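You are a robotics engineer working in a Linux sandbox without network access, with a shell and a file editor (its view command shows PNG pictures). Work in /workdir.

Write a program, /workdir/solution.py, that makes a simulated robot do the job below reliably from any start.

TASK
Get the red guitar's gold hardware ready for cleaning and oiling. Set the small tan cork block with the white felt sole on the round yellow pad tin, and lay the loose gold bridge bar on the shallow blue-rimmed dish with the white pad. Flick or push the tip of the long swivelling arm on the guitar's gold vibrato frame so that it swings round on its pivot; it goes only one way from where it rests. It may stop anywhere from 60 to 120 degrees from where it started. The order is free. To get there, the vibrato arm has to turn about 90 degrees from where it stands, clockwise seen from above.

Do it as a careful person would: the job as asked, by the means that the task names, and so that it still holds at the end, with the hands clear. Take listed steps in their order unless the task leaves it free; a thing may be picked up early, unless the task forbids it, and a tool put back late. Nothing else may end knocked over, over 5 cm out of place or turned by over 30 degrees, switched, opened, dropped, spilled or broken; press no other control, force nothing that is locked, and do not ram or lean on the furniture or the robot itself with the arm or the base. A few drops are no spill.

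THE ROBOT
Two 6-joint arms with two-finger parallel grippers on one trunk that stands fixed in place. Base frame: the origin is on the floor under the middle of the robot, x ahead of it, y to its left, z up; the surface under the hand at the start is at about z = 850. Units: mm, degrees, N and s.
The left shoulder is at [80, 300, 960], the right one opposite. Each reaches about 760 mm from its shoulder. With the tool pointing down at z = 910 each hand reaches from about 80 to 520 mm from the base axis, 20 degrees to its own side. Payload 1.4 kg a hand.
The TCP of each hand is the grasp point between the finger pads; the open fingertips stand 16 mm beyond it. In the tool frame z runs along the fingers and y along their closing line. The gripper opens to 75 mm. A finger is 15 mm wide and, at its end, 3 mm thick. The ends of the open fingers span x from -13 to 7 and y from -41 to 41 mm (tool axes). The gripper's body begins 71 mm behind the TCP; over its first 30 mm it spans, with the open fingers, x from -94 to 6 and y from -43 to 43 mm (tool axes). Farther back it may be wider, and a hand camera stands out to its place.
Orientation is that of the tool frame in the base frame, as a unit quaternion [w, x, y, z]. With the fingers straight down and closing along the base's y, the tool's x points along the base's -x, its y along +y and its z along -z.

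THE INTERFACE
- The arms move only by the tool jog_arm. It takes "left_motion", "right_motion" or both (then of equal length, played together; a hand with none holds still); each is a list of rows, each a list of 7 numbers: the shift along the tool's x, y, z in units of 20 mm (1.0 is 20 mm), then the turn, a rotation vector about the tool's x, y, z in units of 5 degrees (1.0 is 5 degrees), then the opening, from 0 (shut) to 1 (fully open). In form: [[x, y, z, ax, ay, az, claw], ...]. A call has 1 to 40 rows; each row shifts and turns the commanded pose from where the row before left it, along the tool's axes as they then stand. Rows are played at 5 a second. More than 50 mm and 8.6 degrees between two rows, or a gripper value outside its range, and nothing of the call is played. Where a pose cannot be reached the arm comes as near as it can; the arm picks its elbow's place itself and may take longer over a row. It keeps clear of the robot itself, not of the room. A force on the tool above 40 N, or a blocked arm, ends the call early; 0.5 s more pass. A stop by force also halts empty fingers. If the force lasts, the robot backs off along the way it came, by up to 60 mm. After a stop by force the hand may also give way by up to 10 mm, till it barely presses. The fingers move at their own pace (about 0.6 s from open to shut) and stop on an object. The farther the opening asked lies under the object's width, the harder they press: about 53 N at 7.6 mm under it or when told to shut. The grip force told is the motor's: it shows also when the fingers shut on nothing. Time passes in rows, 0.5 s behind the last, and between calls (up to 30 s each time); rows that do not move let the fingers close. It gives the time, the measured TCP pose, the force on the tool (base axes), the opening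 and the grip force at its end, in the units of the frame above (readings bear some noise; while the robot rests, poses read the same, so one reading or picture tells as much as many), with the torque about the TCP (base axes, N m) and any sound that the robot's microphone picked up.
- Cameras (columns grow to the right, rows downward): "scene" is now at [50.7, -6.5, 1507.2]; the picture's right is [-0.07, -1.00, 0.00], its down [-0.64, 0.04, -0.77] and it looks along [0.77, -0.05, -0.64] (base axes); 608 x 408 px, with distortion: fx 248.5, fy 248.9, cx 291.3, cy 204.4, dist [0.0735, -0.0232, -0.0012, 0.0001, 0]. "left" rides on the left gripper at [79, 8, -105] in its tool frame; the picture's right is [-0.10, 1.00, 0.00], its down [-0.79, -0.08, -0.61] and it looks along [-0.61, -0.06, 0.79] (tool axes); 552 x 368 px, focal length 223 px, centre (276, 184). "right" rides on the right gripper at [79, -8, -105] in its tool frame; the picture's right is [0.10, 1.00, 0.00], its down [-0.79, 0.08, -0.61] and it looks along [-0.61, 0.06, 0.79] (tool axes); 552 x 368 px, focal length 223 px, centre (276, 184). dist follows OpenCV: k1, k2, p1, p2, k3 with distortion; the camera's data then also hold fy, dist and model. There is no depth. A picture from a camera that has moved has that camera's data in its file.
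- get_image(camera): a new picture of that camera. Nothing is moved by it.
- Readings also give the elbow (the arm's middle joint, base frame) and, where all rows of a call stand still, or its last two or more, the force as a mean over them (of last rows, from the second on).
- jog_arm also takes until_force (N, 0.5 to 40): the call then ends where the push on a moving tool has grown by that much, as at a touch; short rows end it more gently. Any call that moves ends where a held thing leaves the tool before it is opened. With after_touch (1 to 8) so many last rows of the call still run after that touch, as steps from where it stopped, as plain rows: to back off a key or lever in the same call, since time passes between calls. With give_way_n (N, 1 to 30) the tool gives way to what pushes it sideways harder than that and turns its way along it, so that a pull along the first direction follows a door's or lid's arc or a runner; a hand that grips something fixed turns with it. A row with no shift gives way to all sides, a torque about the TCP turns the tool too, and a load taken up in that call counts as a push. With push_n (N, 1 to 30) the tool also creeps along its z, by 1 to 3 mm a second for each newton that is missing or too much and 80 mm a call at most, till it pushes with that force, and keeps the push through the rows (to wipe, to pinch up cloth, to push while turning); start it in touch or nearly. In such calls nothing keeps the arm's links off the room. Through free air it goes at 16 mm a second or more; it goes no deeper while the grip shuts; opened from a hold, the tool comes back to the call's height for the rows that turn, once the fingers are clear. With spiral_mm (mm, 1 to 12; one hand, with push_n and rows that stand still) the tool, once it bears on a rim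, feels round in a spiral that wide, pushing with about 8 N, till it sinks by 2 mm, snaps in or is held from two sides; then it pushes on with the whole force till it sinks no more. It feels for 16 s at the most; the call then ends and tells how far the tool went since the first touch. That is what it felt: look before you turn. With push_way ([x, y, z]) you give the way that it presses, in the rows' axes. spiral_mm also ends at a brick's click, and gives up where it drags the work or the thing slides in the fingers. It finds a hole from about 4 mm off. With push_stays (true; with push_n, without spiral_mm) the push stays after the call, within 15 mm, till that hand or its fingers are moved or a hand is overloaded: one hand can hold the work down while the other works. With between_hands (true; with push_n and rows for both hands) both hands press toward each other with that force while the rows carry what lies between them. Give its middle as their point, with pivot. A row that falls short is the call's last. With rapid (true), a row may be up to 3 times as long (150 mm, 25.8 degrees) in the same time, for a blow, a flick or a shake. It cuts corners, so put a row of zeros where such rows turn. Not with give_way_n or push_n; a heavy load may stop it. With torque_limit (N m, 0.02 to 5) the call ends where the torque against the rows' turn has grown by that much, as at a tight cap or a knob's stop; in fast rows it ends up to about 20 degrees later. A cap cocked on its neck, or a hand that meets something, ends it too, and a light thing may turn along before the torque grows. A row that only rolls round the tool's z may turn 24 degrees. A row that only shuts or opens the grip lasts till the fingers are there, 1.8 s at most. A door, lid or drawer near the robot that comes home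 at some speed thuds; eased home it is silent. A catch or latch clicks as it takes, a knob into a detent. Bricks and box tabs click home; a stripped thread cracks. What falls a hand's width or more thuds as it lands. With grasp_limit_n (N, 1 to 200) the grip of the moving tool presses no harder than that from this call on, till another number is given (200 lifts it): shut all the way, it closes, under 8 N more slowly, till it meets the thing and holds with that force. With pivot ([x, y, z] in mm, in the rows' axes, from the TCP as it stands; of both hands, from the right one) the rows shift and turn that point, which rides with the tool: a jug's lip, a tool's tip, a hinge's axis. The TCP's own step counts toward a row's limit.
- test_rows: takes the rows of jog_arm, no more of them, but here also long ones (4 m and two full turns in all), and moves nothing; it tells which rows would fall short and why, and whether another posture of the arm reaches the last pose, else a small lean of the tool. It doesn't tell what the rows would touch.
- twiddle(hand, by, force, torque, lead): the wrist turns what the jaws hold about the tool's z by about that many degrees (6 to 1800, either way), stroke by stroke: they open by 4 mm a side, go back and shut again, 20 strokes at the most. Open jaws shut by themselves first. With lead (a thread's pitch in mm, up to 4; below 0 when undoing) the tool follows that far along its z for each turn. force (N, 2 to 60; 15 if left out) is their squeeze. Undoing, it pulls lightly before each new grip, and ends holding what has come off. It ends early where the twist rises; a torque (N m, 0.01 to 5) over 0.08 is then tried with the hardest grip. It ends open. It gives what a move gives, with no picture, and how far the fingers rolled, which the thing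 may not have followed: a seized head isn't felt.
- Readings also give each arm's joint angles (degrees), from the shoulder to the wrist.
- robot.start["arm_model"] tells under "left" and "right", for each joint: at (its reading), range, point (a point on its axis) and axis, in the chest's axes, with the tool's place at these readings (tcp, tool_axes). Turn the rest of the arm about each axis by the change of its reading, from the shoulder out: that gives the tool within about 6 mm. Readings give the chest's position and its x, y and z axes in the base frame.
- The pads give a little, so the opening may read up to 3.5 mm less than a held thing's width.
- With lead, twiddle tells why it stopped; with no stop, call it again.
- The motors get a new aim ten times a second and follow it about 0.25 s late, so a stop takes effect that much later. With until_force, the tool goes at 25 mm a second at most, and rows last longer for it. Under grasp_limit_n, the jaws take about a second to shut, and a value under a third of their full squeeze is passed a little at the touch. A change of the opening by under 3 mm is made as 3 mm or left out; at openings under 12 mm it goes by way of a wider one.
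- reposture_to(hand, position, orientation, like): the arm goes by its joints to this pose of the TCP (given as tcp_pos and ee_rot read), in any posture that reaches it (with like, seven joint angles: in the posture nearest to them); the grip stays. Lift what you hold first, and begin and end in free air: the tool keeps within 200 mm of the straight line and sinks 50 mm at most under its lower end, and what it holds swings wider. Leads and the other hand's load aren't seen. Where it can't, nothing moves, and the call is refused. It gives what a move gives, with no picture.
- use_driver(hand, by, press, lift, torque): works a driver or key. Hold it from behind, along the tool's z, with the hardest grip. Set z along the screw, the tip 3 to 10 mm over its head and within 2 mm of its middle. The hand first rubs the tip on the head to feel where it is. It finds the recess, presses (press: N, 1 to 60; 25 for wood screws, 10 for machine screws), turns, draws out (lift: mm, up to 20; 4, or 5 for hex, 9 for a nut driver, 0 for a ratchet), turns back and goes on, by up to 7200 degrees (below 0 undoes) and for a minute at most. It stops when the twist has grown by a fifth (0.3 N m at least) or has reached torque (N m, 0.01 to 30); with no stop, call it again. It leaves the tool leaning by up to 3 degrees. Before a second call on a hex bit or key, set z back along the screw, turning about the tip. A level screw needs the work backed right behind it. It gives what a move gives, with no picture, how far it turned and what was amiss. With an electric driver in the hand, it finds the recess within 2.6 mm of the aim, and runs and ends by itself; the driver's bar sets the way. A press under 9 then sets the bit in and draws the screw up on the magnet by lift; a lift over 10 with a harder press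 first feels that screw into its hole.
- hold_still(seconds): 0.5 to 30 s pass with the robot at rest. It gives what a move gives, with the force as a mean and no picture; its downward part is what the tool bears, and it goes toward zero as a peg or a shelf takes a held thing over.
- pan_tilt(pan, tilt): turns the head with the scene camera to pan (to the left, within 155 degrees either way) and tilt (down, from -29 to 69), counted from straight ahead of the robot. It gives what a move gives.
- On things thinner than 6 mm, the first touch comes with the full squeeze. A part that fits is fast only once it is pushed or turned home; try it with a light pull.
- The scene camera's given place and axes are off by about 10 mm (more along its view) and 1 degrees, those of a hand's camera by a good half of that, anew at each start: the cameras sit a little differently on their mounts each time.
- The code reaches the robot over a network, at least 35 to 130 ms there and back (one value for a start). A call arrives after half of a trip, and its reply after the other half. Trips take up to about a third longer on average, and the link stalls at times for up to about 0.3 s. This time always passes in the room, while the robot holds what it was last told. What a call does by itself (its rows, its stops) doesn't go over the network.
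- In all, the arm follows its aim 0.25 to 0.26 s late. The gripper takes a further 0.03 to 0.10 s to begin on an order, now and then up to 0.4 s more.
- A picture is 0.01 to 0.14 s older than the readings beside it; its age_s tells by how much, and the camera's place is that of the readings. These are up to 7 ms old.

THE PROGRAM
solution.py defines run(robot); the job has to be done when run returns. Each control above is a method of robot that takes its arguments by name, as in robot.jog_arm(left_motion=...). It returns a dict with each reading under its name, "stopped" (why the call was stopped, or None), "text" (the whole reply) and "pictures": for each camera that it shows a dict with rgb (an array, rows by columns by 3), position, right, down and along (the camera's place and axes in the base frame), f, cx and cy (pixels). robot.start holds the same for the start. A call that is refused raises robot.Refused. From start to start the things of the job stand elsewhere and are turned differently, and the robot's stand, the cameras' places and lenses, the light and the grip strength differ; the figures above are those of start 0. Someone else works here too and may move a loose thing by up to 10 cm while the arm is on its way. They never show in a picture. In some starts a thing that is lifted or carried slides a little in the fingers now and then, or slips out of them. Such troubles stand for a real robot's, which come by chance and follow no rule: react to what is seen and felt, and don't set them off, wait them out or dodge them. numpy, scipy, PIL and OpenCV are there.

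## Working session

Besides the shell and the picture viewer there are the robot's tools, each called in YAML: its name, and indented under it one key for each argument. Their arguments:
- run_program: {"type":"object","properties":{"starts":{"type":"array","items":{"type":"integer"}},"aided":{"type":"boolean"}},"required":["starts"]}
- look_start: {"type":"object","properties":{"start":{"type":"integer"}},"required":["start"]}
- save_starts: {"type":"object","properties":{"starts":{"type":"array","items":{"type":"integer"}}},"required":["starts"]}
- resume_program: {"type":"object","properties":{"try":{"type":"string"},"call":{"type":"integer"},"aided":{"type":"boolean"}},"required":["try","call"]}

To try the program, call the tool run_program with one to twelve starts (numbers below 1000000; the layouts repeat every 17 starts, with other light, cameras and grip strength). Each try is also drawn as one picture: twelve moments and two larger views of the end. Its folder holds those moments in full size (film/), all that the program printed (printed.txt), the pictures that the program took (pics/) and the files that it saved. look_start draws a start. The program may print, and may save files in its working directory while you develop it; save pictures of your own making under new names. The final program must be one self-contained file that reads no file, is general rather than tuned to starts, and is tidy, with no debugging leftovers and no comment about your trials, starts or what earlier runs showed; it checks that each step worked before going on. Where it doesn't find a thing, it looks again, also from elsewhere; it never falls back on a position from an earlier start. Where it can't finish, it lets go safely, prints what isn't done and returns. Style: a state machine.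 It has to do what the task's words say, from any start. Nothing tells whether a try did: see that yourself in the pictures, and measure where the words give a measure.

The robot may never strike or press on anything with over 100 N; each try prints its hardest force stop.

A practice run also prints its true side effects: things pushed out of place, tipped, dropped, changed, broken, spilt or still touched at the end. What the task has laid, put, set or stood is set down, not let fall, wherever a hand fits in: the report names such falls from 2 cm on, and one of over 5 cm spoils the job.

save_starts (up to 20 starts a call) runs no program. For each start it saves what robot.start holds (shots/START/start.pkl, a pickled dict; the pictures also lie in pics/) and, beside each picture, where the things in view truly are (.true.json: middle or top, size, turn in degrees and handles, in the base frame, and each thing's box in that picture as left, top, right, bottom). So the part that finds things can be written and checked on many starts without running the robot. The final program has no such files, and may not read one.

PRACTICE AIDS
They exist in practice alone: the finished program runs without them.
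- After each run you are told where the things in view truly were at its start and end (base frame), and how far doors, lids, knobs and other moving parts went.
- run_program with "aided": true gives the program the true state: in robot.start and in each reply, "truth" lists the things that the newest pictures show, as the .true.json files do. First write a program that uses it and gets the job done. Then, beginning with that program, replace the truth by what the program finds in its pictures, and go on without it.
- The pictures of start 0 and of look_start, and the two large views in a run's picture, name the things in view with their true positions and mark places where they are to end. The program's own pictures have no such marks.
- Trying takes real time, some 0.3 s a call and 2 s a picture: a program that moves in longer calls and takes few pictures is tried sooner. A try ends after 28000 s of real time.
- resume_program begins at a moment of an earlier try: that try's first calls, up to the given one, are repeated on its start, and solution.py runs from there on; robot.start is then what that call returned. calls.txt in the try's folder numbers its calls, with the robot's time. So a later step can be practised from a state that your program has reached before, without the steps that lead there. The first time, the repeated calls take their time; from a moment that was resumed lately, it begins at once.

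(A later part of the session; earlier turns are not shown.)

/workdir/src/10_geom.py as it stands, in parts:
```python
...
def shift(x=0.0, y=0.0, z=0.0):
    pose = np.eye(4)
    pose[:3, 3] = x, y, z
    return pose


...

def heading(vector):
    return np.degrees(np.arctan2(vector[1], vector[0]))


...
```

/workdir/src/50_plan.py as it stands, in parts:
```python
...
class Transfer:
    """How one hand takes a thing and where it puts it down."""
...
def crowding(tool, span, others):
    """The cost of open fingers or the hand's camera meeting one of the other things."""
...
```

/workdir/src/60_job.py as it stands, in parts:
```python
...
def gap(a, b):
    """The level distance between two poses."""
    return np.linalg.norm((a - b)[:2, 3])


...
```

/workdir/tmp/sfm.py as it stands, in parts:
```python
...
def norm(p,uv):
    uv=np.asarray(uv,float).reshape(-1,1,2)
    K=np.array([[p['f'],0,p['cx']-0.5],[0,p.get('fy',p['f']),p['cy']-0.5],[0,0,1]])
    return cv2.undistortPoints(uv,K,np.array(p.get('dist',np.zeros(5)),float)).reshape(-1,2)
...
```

```bash
cd /workdir; cat src/50_plan.py src/60_job.py; cat tmp/hook.py tmp/build.py
```

```text
# ---------------------------------------------------------------------------- planning

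HOVER, CARRY = 55.0, 30.0       # heights over the grasp for looking and for carrying
CLEARANCE = 10.0                # between each open finger and the thing
CAMERA_FOOT = box((80, 100), (-22, 22), (-135, -105))


@dataclass
class Transfer:
    """How one hand takes a thing and where it puts it down."""
    hand: str
    grip: np.ndarray    # the tool in the thing's frame
    span: float         # the thing's width between the fingers
    goal: np.ndarray
    cost: float


def grips(kind):
    """Ways to hold a thing, as (awkwardness, span, tool pose in its frame), the best first."""
    length, width, height = kind.size
    ways = [(0.0, width, 0), (0.0, width, 180)]
    if length < FULL_OPENING - 10:
        ways += [(2.0, length, 90), (2.0, length, 270)]
    found = []
    for (cost, span, facing), skew, tilt, lean in itertools.product(
            ways, (0, -8, 8), range(0, 41, 5), (0, -5, 5)):
        tool = aimed((0, 0, 0), facing + skew, 90 - tilt) @ turn(0, lean)
        lowest = apply(tool, box((-5, 7), (-span / 2, span / 2), (FINGERTIP,)))[:, 2].min()
        x, y, _ = apply(tool, (1.0, 0.0, FINGERTIP - (height - kind.pinch) / 2))
        found.append((cost + (tilt / 25) ** 2 + (lean / 3) ** 2 + (skew / 6) ** 2, span,
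                      shift(-x, -y, kind.pinch - lowest) @ tool))
    return sorted(found, key=lambda entry: entry[0])


def strain(arm, pose):
    """The cost of working at a pose and just above it; infinite beyond the arm's limits."""
    worst = 0.0
    for lift in (CARRY, 0.0):
        joints = inverse(arm.hand, shift(z=lift) @ pose)
        if joint_margin(joints) < 4.0 or joints[2] < 22.0:
            return np.inf
        worst = max(worst, (50.0 - joints[2]) / 20.0)
    return worst ** 2 if arm.margin(shift(z=CARRY) @ pose) > 2.0 else np.inf


def crowding(tool, span, others):
    """The cost of open fingers or the hand's camera meeting one of the other things."""
    inner, outer = span / 2, span / 2 + CLEARANCE + 8.0
    fingers = box((-13, -3, 7), (-outer, -inner, inner, outer), (FINGERTIP,))
    points = apply(tool, np.r_[fingers, CAMERA_FOOT])
    cost = 0.0
    for size, pose in others:
        x, y, z = np.abs(apply(np.linalg.inv(pose), points)).T
        inside = (np.hypot(x, y) < size[0] / 2 + 2 if size[0] == size[1]
                  else (x < size[0] / 2 + 2) & (y < size[1] / 2 + 2))
        cost += 4.0 * (inside & (z < size[2] + 4)).any()
    return cost


def carry_path(hand, start, end, lift):
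    """Tool poses along which a thing stays upright between two places."""
    def twist(pose):
        return wrap(heading(pose[:3, 1]) - 90.0 - heading(pose[:3, 3] - arm_base(hand)))

    poses, level = [], start[2, 3] + lift
    for share in np.linspace(0.0, 1.0, 7):
        pose = start.copy()
        pose[:2, 3] += share * (end - start)[:2, 3]
        pose[2, 3] = level
        wanted = (1 - share) * twist(start) + share * twist(end)
        pose[:3, :3] = turn(2, wanted - twist(pose))[:3, :3] @ pose[:3, :3]
        poses.append(pose)
    return poses


def plan_transfer(arms, kind, pose, place, others):
    """The easiest way for one of the arms to bring a thing to a place, or None."""
    best = Transfer("", None, 0.0, None, np.inf)
    for awkwardness, span, grip in grips(kind):
        for arm in arms:
            if awkwardness >= best.cost:
                break
            pick = pose @ grip
            cost = awkwardness + strain(arm, pick)
            if cost >= best.cost:
                continue
            cost += crowding(pick, span, others)
            roll = inverse(arm.hand, pick)[5]
            for yaw in range(0, 360, 15):
                goal = upright((*place, yaw))
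                total = cost + strain(arm, goal @ grip)
                if total >= best.cost:
                    continue
                total += crowding(goal @ grip, span, others)
                total += 0.2 * ((inverse(arm.hand, goal @ grip)[5] - roll) / 90.0) ** 2
                if total < best.cost and all(arm.margin(step) > 1.0 for step in
                                             carry_path(arm.hand, pick, goal @ grip, CARRY)):
                    best = Transfer(arm.hand, grip, span, goal, total)
    return best if best.hand else None


def hover_over(arm, grasp, height):
    """A pose above a grasp, tilted outward as far as the arm needs to get there."""
    outward = turn(2, heading(grasp[:3, 3] - arm_base(arm.hand)))
    for tilt in range(0, 40, 3):
        pose = shift(z=height) @ grasp
        pose[:3, :3] = (outward @ turn(1, -tilt) @ outward.T @ pose)[:3, :3]
        if arm.margin(pose) > 3.0 and inverse(arm.hand, pose)[2] > 24.0:
            break
    return pose


def push_pose(arm, vibrato, swing):
    """The pose in which the side of the shut fingers lies against the vibrato arm's tip.

    The farther away the tip is, the flatter the hand is held and the less it overlaps the tip.
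    Also returns that stretch: up to 1 is within easy reach, and infinite is beyond reach.
    """
    tip = apply(vibrato @ turn(2, -swing), (*ARM_SPINE[-1][:2], -2.0))
    outward = heading(tip - arm_base(arm.hand))
    for stretch in np.arange(0.0, 1.3, 0.02):
        overlap, pitch, hook = np.array([20.0, 32.0, 10.0]) - stretch * np.array([11.0, 19.0, 13.0])
        pose = aimed(tip, outward + hook - 5.0, pitch, 90.0) @ shift(-11.0, 0.0, overlap - FINGERTIP)
        elbow = inverse(arm.hand, pose)[2]
        if elbow > 42.0 - 25.0 * stretch and arm.elbow_at(pose) > 42.0 - 25.0 * stretch:
            return pose, stretch
    return pose, np.inf


# ---------------------------------------------------------------------------- the job

class State(Enum):
    """Each state is the method of Job that has its name; it returns the next state."""
    CALIBRATE, SURVEY, CHOOSE, REACH, GRASP, CARRY, PLACE, AIM, PUSH, FINISH, DONE = range(11)


BENCH = ((320.0, 625.0), (-560.0, 560.0))
GUITAR_AREA = ((600.0, 1000.0), (-450.0, 450.0))
HEAD_POSES = ((0.0, 46.0), (20.0, 50.0), (-20.0, 50.0), (0.0, 36.0))
# For the left hand: x, y, z, direction, pitch and roll. The right hand mirrors them.
PARK = (330.0, 420.0, 990.0, 20.0, 80.0, 0.0)
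SWEEP = ((380.0, 260.0, 960.0, -10.0, 82.0, 0.0), (450.0, 190.0, 950.0, -20.0, 72.0, 45.0),
         (480.0, 130.0, 990.0, -28.0, 55.0, 85.0), (560.0, 170.0, 1030.0, -15.0, 35.0, 40.0),
         (500.0, 230.0, 1000.0, -5.0, 45.0, -10.0), (520.0, 110.0, 950.0, -30.0, 58.0, -30.0),
         (410.0, 130.0, 990.0, -18.0, 62.0, -80.0))
LEAST_CONTRAST = {BLOCK: 0.4, BAR: 0.35, TIN: 0.3, DISH: 0.18}
CENTRED = 9.0                   # how far off its place's middle a thing may end
SWING_AIM, SWING_GOOD = 82.0, (70.0, 110.0)
MOST_TRIES = 7


def station(hand, x, y, z, direction, pitch, roll):
    side = SIDE[hand]
    return aimed((x, side * y, z), side * direction, pitch, side * roll)


def around(pose, radius):
    x, y = pose[:2, 3]
    return (x - radius, x + radius), (y - radius, y + radius)


def gap(a, b):
    """The level distance between two poses."""
    return np.linalg.norm((a - b)[:2, 3])


class Job:
    def __init__(self, robot):
        self.robot = robot
        self.calibration = Calibration(robot.start)
        self.arms = {hand: Arm(robot, hand, self.calibration) for hand in HANDS}
        self.table = TABLE_Z
        self.things = {}            # the pose of each kind as last seen
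        self.overview = None        # the newest picture of the head
        self.vibrato, self.swing = None, 0.0
        self.tries = Counter()
        self.kind = self.transfer = self.arm = None

    def run(self):
        state = State.CALIBRATE
        while state is not State.DONE:
            state = getattr(self, state.name.lower())()

    # ------------------------------------------------------------------ helpers

    def go(self, arm, pose):
        return arm.travel(pose, self.table + 100.0)

    def park(self):
        for hand, arm in self.arms.items():
            if gap(arm.aim, station(hand, *PARK)) > 25.0:
                self.go(arm, station(hand, *PARK))

    def look_with_head(self, pan, tilt):
        self.robot.pan_tilt(pan=pan, tilt=tilt)
        picture = self.robot.get_image(camera="scene")["pictures"]["scene"]
        return self.calibration.correct(View("scene", picture))

    def hulls(self, *kinds):
        return [apply(self.things[kind], kind.hull) for kind in kinds if kind in self.things]

    def find(self, kind, view, region, hidden=()):
        """Look for a thing in a view and note its pose; False if it does not show there."""
        hidden = list(hidden) + self.hulls(*{BAR: (BLOCK, TIN), TIN: (BLOCK,)}.get(kind, ()))
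        fit = find_thing(kind, view, region, self.table, hidden)
        base = self.things.get(PLACES.get(kind))
        if base is not None and gap(fit.pose, base) < PLACES[kind].size[0] / 2 + 8.0:
            fit = find_thing(kind, view, around(base, 50.0), self.table + PLACES[kind].size[2], hidden)
        if fit.contrast < LEAST_CONTRAST[kind] or fit.visible < 0.3:
            return False
        self.things[kind] = fit.pose
        return True

    def in_place(self, kind):
        return (kind in self.things and PLACES[kind] in self.things
                and gap(self.things[kind], self.things[PLACES[kind]]) < CENTRED)

    def free_spot(self):
        """A bare place on the bench that both hands reach."""
        xs, ys = np.meshgrid(np.arange(280.0, 560.0, 4.0), np.arange(-220.0, 220.0, 4.0))
        pixels = self.overview.project(np.dstack([xs, ys, np.full(xs.shape, self.table + 6.0)]))
        red, yellow, _ = self.overview.tints
        bare = sample(np.hypot(red, yellow), pixels) < 0.16
        room = 4.0 * cv2.distanceTransform(np.pad(bare, 1).astype(np.uint8), cv2.DIST_L2, 5)
        merit = 10.0 * np.minimum(room[1:-1, 1:-1], 60.0) - np.hypot(xs - 400.0, ys)
        return xs.flat[merit.argmax()], ys.flat[merit.argmax()], self.table

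    def plan(self, kind):
        """Straight to the thing's place if one hand can do that, else to where both reach."""
        base = PLACES[kind]
        others = [(other.size, pose) for other, pose in self.things.items() if other is not kind]
        place = self.things[base][:3, 3] + base.size[2] * UP
        return (plan_transfer(self.arms.values(), kind, self.things[kind], place, others)
                or plan_transfer(self.arms.values(), kind, self.things[kind], self.free_spot(), others))

    def holding(self):
        return abs(self.arm.width - self.transfer.span + 1.0) < 6.0

    def back_off(self):
        """Open the fingers a little, rise, and open them fully."""
        arm = self.arm
        arm.grip(min(self.transfer.span + 2 * CLEARANCE, FULL_OPENING))
        arm.move(shift(z=CARRY) @ arm.aim, hover_over(arm, arm.aim, HOVER), stride=20.0)
        arm.grip(FULL_OPENING)

    # ------------------------------------------------------------------ states

    def calibrate(self):
        calibration = self.calibration
        for arm in self.arms.values():
            arm.move(shift(z=60.0) @ arm.aim)
        self.park()
        for hand, arm in self.arms.items():
            sighted = calibration.sight_fingers(
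                calibration.correct(View(hand, self.robot.start["pictures"][hand], arm.width)))
            for pose in SWEEP:
                self.go(arm, station(hand, *pose))
                view = arm.look()
                sighted = sighted or calibration.sight_fingers(view)
                calibration.add(calibration.correct(view))
            self.park()
        self.overview = self.look_with_head(*HEAD_POSES[0])
        calibration.add(self.overview)
        calibration.solve()
        return State.SURVEY

    def survey(self):
        self.park()
        wanted = [BLOCK, TIN, DISH, BAR]
        for pan, tilt in HEAD_POSES:
            view = self.look_with_head(pan, tilt)
            if self.vibrato is None:
                fit = find_vibrato(view, GUITAR_AREA, self.table)
                self.vibrato = fit.pose if fit.contrast > 0.24 else None
            covered = [PLACES[kind] for kind in PLACES if self.in_place(kind)]
            wanted = [kind for kind in wanted
                      if kind not in covered and not self.find(kind, view, BENCH)]
            if not wanted and self.vibrato is not None:
                self.overview = view
                break
        for kind in wanted:
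            self.things.pop(kind, None)
        return State.CHOOSE

    def choose(self):
        for kind, base in PLACES.items():
            if (kind in self.things and base in self.things and not self.in_place(kind)
                    and self.tries[kind] < MOST_TRIES):
                self.kind = kind
                return State.REACH
        if self.vibrato is not None and self.swing < SWING_GOOD[0] and self.tries["swing"] < MOST_TRIES:
            return State.AIM
        return State.FINISH

    def reach(self):
        """Hover over the thing and look at it; plan anew if it is not where it was."""
        kind = self.kind
        self.tries[kind] += 1
        self.transfer, expected = self.plan(kind), self.things[kind]
        if self.transfer is None or self.tries[kind] > MOST_TRIES:
            return State.SURVEY
        if self.arm is not self.arms[self.transfer.hand]:
            self.park()
        self.arm = self.arms[self.transfer.hand]
        self.go(self.arm, hover_over(self.arm, expected @ self.transfer.grip, HOVER))
        if not self.find(kind, self.arm.look(), around(expected, 120.0)):
            return State.SURVEY
        return State.GRASP if self.stayed(expected, 10.0) else State.REACH

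    def stayed(self, expected, tolerance):
        """Whether the thing was seen close to a pose; keeps its frame the same way round."""
        seen = self.things[self.kind]
        if seen[:2, 0] @ expected[:2, 0] < 0:
            seen = self.things[self.kind] = seen @ turn(2, 180.0)
        return gap(seen, expected) < tolerance and abs(step_between(expected, seen)[5]) < tolerance

    def grasp(self):
        arm, kind, transfer = self.arm, self.kind, self.transfer
        expected = self.things[kind]
        above = shift(z=kind.size[2] - kind.pinch + 9.0)
        arm.move(above @ expected @ transfer.grip, stride=20.0)
        arm.settle(above @ expected @ transfer.grip, 2.0)
        if not (self.find(kind, arm.look(), around(expected, 30.0)) and self.stayed(expected, 6.0)):
            self.back_off()
            return State.REACH
        grasp = self.things[kind] @ transfer.grip
        arm.opening = min(transfer.span + 2 * CLEARANCE, FULL_OPENING)
        arm.move(grasp @ np.linalg.solve(arm.pose, arm.aim), stride=6.0)
        if arm.settle(grasp) < 6.0:
            arm.grip(0.0)
            if self.holding():
                return State.CARRY
        self.back_off()
        return State.SURVEY

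    def carry(self):
        """Carry the thing low over the bench, so that a slip does no harm."""
        arm, kind, transfer = self.arm, self.kind, self.transfer
        start = self.things[kind] @ transfer.grip
        transfer.grip = np.linalg.solve(self.things[kind], arm.pose)
        path = carry_path(arm.hand, start, transfer.goal @ transfer.grip, CARRY)
        if arm.move(path[0], stride=12.0) and arm.settle(path[0], 5.0) < 12.0 and self.holding():
            if arm.move(*path[1:], stride=20.0) and self.holding():
                return State.PLACE
        self.back_off()
        return State.SURVEY

    def place(self):
        arm, kind, transfer, base = self.arm, self.kind, self.transfer, PLACES[self.kind]
        held = np.linalg.inv(transfer.grip)
        arm.settle(shift(z=16.0) @ transfer.goal @ transfer.grip, 2.0)
        if gap(transfer.goal, self.things[base]) < CENTRED:
            view = arm.look()
            self.things[kind] = view.tool @ held
            if self.find(base, view, around(self.things[base], 20.0), self.hulls(kind)):
                transfer.goal[:2, 3] = self.things[base][:2, 3]
        down = shift(z=-1.5) @ transfer.goal @ transfer.grip
        arm.move(down @ np.linalg.solve(arm.pose, arm.aim), stride=4.0)
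        arm.settle(down, 2.5, 2)
        self.things[kind] = transfer.goal
        self.back_off()
        self.find(kind, arm.look(), around(transfer.goal, 40.0))
        return State.SURVEY

    def aim(self):
        """Look at the vibrato from close by, with the hand that reaches its tip best."""
        self.tries["swing"] += 1
        arm = self.arm = min(self.arms.values(),
                             key=lambda one: push_pose(one, self.vibrato, self.swing)[1])
        views = []
        arm.opening = 0.0
        for pose in self.vibrato_stations(arm):
            self.go(arm, pose)
            views.append(arm.look())
            self.calibration.add(views[-1])
        self.calibration.solve()
        scored = [(view, view.score(looks_gold)) for view in views]
        fit = fit_shape(vibrato_parts(self.swing), scored, self.vibrato, (3, 3, 3, 1.5))
        self.vibrato = fit.pose
        return State.PUSH

    def vibrato_stations(self, arm):
        tip = apply(self.vibrato @ turn(2, -self.swing), (*ARM_SPINE[-1][:2], 0.0))
        outward = heading(tip - arm_base(arm.hand))
        reach = np.linalg.norm((tip - arm_base(arm.hand))[:2])
        poses = []
        for back, aside, up, pitch in ((70.0, 20.0, 100.0, 26.0), (30.0, -25.0, 50.0, 20.0)):
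            back += max(0.0, reach - 745.0)
            position = tip + apply(turn(2, outward), (-back, aside, up))
            poses.append(aimed(position, outward, pitch, 80.0))
        return poses

    def push(self):
        """Set the shut fingers down beside the tip and lead it along its arc."""
        arm = self.arm
        stroke = []
        for swing in np.append(np.arange(self.swing, SWING_AIM, 4.0), SWING_AIM):
            pose, stretch = push_pose(arm, self.vibrato, swing)
            if stroke and stretch > max(0.9, stroke[0][2]):
                break
            stroke.append((swing, pose, stretch))
        beside = stroke[0][1] @ shift(-10.0)
        arm.move(shift(z=25.0) @ beside @ shift(z=-5.0), stride=15.0)
        arm.move(beside, stride=6.0)
        arm.settle(beside)
        for first in range(0, len(stroke), 4):
            poses = [pose @ shift(4.0) for _, pose, _ in stroke[first:first + 4]]
            sag = shift(z=(arm.aim - arm.pose)[2, 3])
            if not arm.move(*[sag @ pose for pose in poses], stride=5.0):
                break
            self.swing = stroke[first:first + 4][-1][0]
        away = arm.aim @ shift(-12.0)
        arm.move(away, shift(z=40.0) @ away @ shift(z=-15.0), stride=10.0)
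        for pose in self.vibrato_stations(arm)[::-1]:
            arm.move(pose)
            arm.look()
        arm.opening = FULL_OPENING
        return State.SURVEY

    def finish(self):
        self.park()
        for kind, base in PLACES.items():
            if not self.in_place(kind):
                print(f"Not done: the {kind.name} is not on the {base.name}.")
        if not SWING_GOOD[0] <= self.swing <= SWING_GOOD[1]:
            print("Not done: the vibrato arm is not swung round.")
        return State.DONE


def run(robot):
    Job(robot).run()
# ---- development hook (not part of the final program)
import pickle, time as _time, traceback
np.set_printoptions(precision=1, suppress=True, linewidth=200)
_L = dict(views=[], calls=[], states=[]); _OUT = []
def _log(*a):
    _OUT.append(' '.join(str(x) for x in a))
class _Proxy:
    def __init__(s, r): s._r = r; s.start = r.start; s.Refused = r.Refused; s.n = 0; s.t = 0; s.truth = r.start.get('truth')
    def __getattr__(s, name):
        def call(**k):
            o = getattr(s._r, name)(**k); s.n += 1; s.t = o.get('time_s', s.t); s.truth = o.get('truth', s.truth)
            _L['calls'].append((name, k, {a: b for a, b in o.items() if a not in ('pictures', 'arm_model')}))
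            if o.get('stopped') or 'out of reach' in o['text'] or 'sound' in o['text']:
                _log('  !!', s.n, ' ; '.join(l for l in o['text'].split('\n') if not l.startswith(('left_', 'right_', 'chest', 'head', 'time_s')))[:400])
            if name == 'get_image': s.last_truth = o.get('truth')
            return o
        return call
def _wrap(cls, name, after):
    f = getattr(cls, name)
    def g(self, *a, **k):
        r = f(self, *a, **k); after(self, r, *a, **k); return r
    setattr(cls, name, g)
def _p(T): return 'None' if T is None else '%s %.0f' % (T[:3, 3], heading(T[:, 0]))
def run(robot):
    R = _Proxy(robot); job = Job(R); cur = ['']
    def seen(s, v, *a, **k):
        v.state = cur[0]; v.n = R.n; v.truth = R.last_truth; v.things = {k.name: p for k, p in job.things.items()}; v.vib = job.vibrato; v.swing = job.swing
        _L['views'].append(v); _log('  view', len(_L['views']) - 1, v.camera)
    _wrap(Arm, 'look', seen); _wrap(Job, 'look_with_head', seen)
    def moved(s, r, *poses, **k):
        _log('   mv', R.n, s.hand[0], s.pose[:3, 3], 'err', (s.pose - poses[-1])[:3, 3], 'rot', step_between(poses[-1], s.pose)[3:], 'e %.0f/%.0f' % (inverse(s.hand, s.pose)[2], inverse(s.hand, read_pose(s.reply, s.hand))[2]), 'F', np.array(s.reply[s.hand + '_force']), 'w', s.width)
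    _wrap(Arm, 'move', moved)
    _wrap(Arm, 'settle', lambda s, r, pose, *a, **k: _log('  settle', (s.pose - pose)[:3, 3]))
    _wrap(Arm, 'grip', lambda s, r, o, **k: _log('  grip', o, '->', s.width, s.reply[s.hand + '_grip_force'], s.pose[:3, 3]))
    _wrap(Calibration, 'solve', lambda s, r: _log('  solve', r.astype(int), *['\n      %s %s' % (c[0], s.errors[c]) for c in s.CAMERAS]))
    _wrap(Calibration, 'sight_fingers', lambda s, r, v: _log('  fingers', v.camera, r, s.errors[v.camera][13:16]))
    _wrap(Job, 'plan', lambda s, r, k: _log('  plan', k.name, r and (r.hand, round(r.cost, 1), r.span, 'tilt %.0f' % np.degrees(np.arccos(-r.grip[2, 2])), _p(r.goal))))
    G = globals()
    def wrapf(name, after):
        f = G[name]
        def g(*a, **k):
            r = f(*a, **k); after(r, *a, **k); return r
        G[name] = g
    wrapf('find_thing', lambda r, k, *a, **kw: _log('  find', k.name, _p(r.pose), 'c %.2f v %.2f' % (r.contrast, r.visible)))
    wrapf('find_vibrato', lambda r, *a, **kw: _log('  findvib', _p(r.pose), 'c %.2f' % r.contrast))
    for st in State:
        if st is State.DONE: continue
        def mk(st, f):
            def g():
                cur[0] = st.name; _log(st.name, 'call', R.n, 't', R.t, 'cpu %.0f' % _time.process_time()); _L['states'].append(st.name); r = f()
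                if st.name in ('AIM', 'PUSH'): _log('  vib', _p(job.vibrato), 'swing %.1f' % job.swing)
                return r
            return g
        setattr(job, st.name.lower(), mk(st, getattr(job, st.name.lower())))
    try: job.run()
    except Exception: _log(traceback.format_exc()); print(traceback.format_exc()[-600:])
    finally:
        _log('END', {k.name: _p(p) for k, p in job.things.items()}, 'table', job.table)
        open('log.txt', 'w').write('\n'.join(_OUT))
        _L['views'] = [{k: x for k, x in v.__dict__.items() if k != 'tints'} for v in _L['views']]
        _L['start'] = {k: x for k, x in robot.start.items()}; _L['errors'] = job.calibration.errors
        pickle.dump(_L, open('log.pkl', 'wb'))
        print(''.join(s[:2].capitalize() for s in _L['states']), 't', R.t, 'swing %.0f' % job.swing)
import glob,sys
parts=sorted(glob.glob('/workdir/src/[0-9]*.py'))
src=''.join(open(p).read() for p in parts)
open('/workdir/tmp/sol.py','w').write(src)
if len(sys.argv)>1:
    for a in sys.argv[1:]:
        if a!='final': src+='\n\n'+open(f'/workdir/tmp/{a}.py').read()
    open('/workdir/solution.py','w').write(src)
```

```bash
cd /workdir && python3 - <<'E'
import re
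p='src/50_plan.py'; s=open(p).read()
s=s.replace("""                total += crowding(goal @ grip, span, others)
""","""                total += crowding(goal @ grip, span, beside_place)
""")
s=s.replace("""    best = Transfer("", None, 0.0, None, np.inf)
""","""    best = Transfer("", None, 0.0, None, np.inf)
    beside_place = [(size, at) for size, at in others if gap(at, shift(*place)) > 1.0]
""")
open(p,'w').write(s)
p='src/60_job.py'; s=open(p).read()
g='''def gap(a, b):
    """The level distance between two poses."""
    return np.linalg.norm((a - b)[:2, 3])


'''
s=s.replace(g,'')
open(p,'w').write(s)
p='src/10_geom.py'; s=open(p).read()
s=s.replace("def heading(vector):", g+"def heading(vector):")
open(p,'w').write(s)
E
cd tmp && python3 build.py hook && python3 -c "import sol" && cat data.py view.py | head -80
```

```text
from t_cal import *
from t_plan import N,truth
NAMES={k.name:k for k in N.values()}
def old_views():
    "views with true poses and true things"
    out=[]
    for run in ('004_start7','006_start0','006_start3','006_start8'):
        l=L(run);P,cnt=pickle.load(open(f'../runs/{run}/sfm.pkl','rb'))[:2];st=load(int(run.split('start')[1]));C=Calibration(st)
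        for h in HANDS: C.sight_fingers(C.correct(View(h,st['pictures'][h],75)))
        for i,o in enumerate(l):
            if o['tag']=='vib' or cnt[i]<30: continue
            v=C.correct(View(o['cam'],pic(o),75));T=np.eye(4);T[:3,:3],T[:3,3]=P[i];v.pose=T;v.id=f'{run[9:]}:{i}'
            v.truth={N[x['name']]:shift(*x['centre'][:2],850)@turn(2,x['yaw']) for x in o['truth'] if x['name'] in N}
            v.raw=o['truth'];out.append(v)
    return out
def scatter(A,title):
    im=np.full((480,360,3),255,np.uint8);f=lambda a,b:(int((a+.8)*200),int((1.6-b)*200))
    for g in np.arange(-.8,1.61,.2):
        c=(0,0,0) if abs(g)<.01 else (215,215,215);cv2.line(im,f(g,-1),f(g,2),c);cv2.line(im,f(-1,g),f(2,g),c)
    col=cv2.applyColorMap((ramp(A[:,2],-1.5,.6)*255).astype(np.uint8)[:,None],cv2.COLORMAP_JET)[:,0,::-1]
    for a,c in zip(A,col): cv2.circle(im,f(a[0],a[1]),1,c.tolist(),-1)
    return im
def vib_views():
    out=[]
    for run,dy in (('004_start7',0),('006_start0',0),('006_start3',100),('006_start8',200)):
        l=L(run);P,cnt=pickle.load(open(f'../runs/{run}/sfm.pkl','rb'))[:2];st=load(int(run.split('start')[1]));C=Calibration(st)
        for h in HANDS: C.sight_fingers(C.correct(View(h,st['pictures'][h],75)))
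        for i,o in enumerate(l):
            if cnt[i]<30: continue
            v=C.correct(View(o['cam'],pic(o),75));T=np.eye(4);T[:3,:3],T[:3,3]=P[i];v.pose=shift(z=-2.5)@T;v.id=f'{run[9:]}:{i}'
            v.vib=shift(855,6+dy,944)@turn(2,-114)
            d=np.linalg.norm(v.pose[:3,3]-v.vib[:3,3])
            if v.camera=='scene' or (d<330): out.append(v)
    return out
def crop(v,P,im,size=380,pad=1.3):
    uv=v.project(P);c=(uv.max(0)+uv.min(0))/2;r=np.ptp(uv,axis=0).max()*pad/2;s=size/2/r
    M=np.array([[s,0,size/2-c[0]*s],[0,s,size/2-c[1]*s]])
    return cv2.warpAffine(im,M,(size,size),flags=cv2.INTER_CUBIC),lambda p:tuple(int(x) for x in (M@np.r_[p,1]).round())
import pickle,cv2,numpy as np
def L(run): return pickle.load(open(f'/workdir/runs/{run}/log.pkl','rb'))
def pic(o): return o['pictures'][o['cam']]
def sheet(ims,cols,path,scale=1,labels=None):
    out=[]
    h=max(i.shape[0] for i in ims);w=max(i.shape[1] for i in ims)
    for k,i in enumerate(ims):
        c=np.zeros((h,w,3),np.uint8);c[:i.shape[0],:i.shape[1]]=i[:,:,::-1]
        c=cv2.resize(c,None,fx=scale,fy=scale,interpolation=cv2.INTER_CUBIC if scale>1 else cv2.INTER_AREA)
        cv2.putText(c,str(labels[k] if labels else k),(4,16),0,0.55,(0,255,0),1)
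        out.append(c)
    while len(out)%cols: out.append(out[0]*0)
    cv2.imwrite(path,np.vstack([np.hstack(out[i:i+cols]) for i in range(0,len(out),cols)]))
```

run_program:
  starts: [0]
  aided: true

```text
start 0: the program ran to its end; ended at 237 s after 199 calls; force stops 0; side effects: none; picture: runs/008_start0/film.png
truly, at the start (base frame, mm): felt polishing block middle [494.0, -92.0, 864.0], turned 25.0 degrees; oil pad tin middle [479.0, -271.0, 856.0], turned -111.0 degrees; gold guitar bridge middle [462.0, -25.0, 857.0], turned 20.0 degrees; alcohol pad dish middle [476.0, 188.0, 856.0], turned -147.0 degrees; vibrato arm middle [813.0, -21.0, 942.0], turned to 0.0 degrees (shut 0.0, open 130.0); guitar pick middle [448.0, -450.0, 851.0], turned -90.0 degrees; guitar pick middle [596.0, -321.0, 851.0], turned 40.0 degrees; gold control knob middle [400.0, -70.0, 857.0], turned -90.0 degrees; gold control knob middle [635.0, 280.0, 857.0], turned -90.0 degrees; gold control knob middle [598.0, 172.0, 857.0], turned -90.0 degrees; gold control knob middle [620.0, 210.0, 857.0], turned -90.0 degrees; felt oil dauber middle [610.0, 430.0, 877.0], turned -55.0 degrees; soldering block middle [620.0, -485.0, 859.0], turned -90.0 degrees; guitar pick middle [692.0, -379.0, 853.0], turned 110.0 degrees; tone link middle [747.0, 148.0, 905.0]; neck tone pot middle [762.0, 177.0, 914.0], turned -118.0 degrees
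truly, at the end (base frame, mm): felt polishing block middle [482.0, -272.0, 875.0], turned 0.0 degrees; oil pad tin middle [479.0, -271.0, 856.0], turned -111.0 degrees; gold guitar bridge middle [475.0, 187.0, 868.0], turned 45.0 degrees; alcohol pad dish middle [476.0, 188.0, 856.0], turned -147.0 degrees; vibrato arm middle [812.0, -20.0, 942.0], turned to 0.9 degrees (shut 0.0, open 130.0); guitar pick middle [448.0, -450.0, 851.0], turned -90.0 degrees; felt oil dauber middle [610.0, 430.0, 877.0], turned -55.0 degrees; guitar pick middle [596.0, -321.0, 851.0], turned 40.0 degrees; soldering block middle [620.0, -485.0, 859.0], turned -90.0 degrees; gold control knob middle [635.0, 280.0, 857.0], turned -90.0 degrees; gold control knob middle [620.0, 210.0, 857.0], turned -90.0 degrees; gold control knob middle [400.0, -70.0, 857.0], turned -90.0 degrees; gold control knob middle [598.0, 172.0, 857.0], turned -90.0 degrees; guitar pick middle [692.0, -379.0, 853.0], turned 110.0 degrees; brass wool tip cleaner middle [650.0, -670.0, 863.0], turned -90.0 degrees; gauss meter middle [774.0, 515.0, 863.0], turned -78.0 degrees
truly, parts that move: vibrato arm turns from 0 (shut) to 130 (open) degrees: 0 at the start, 0 to 0.9 on the way, 0.9 at the end; meter key slides from 0 (shut) to 2 (open) mm: -0 at the start, -0 to -0 on the way, -0 at the end; neck tone pot shaft turns from 0 (shut) to 300 (open) degrees: 95 at the start, 95 to 95 on the way, 95 at the end; bridge tone pot shaft turns from 0 (shut) to 300 (open) degrees: 205 at the start, 205 to 205 on the way, 205 at the end; vibrato rocker turns from -2 (shut) to 12 (open) degrees: -0 at the start, -0 to -0 on the way, -0 at the end; bridge volume pot shaft turns from 0 (shut) to 300 (open) degrees: 260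 at the start, 260 to 260 on the way, 260 at the end; neck volume pot shaft turns from 0 (shut) to 300 (open) degrees: 150 at the start, 150 to 150 on the way, 150 at the end
Not done: the cork block is not on the pad tin.
CaSuChReGrReReGrCaPlSuChReGrReGrReGrReGrReSuChReGrCaPlSuChAiPuSuChAiPuSuChFi t 237.2 swing 82
```

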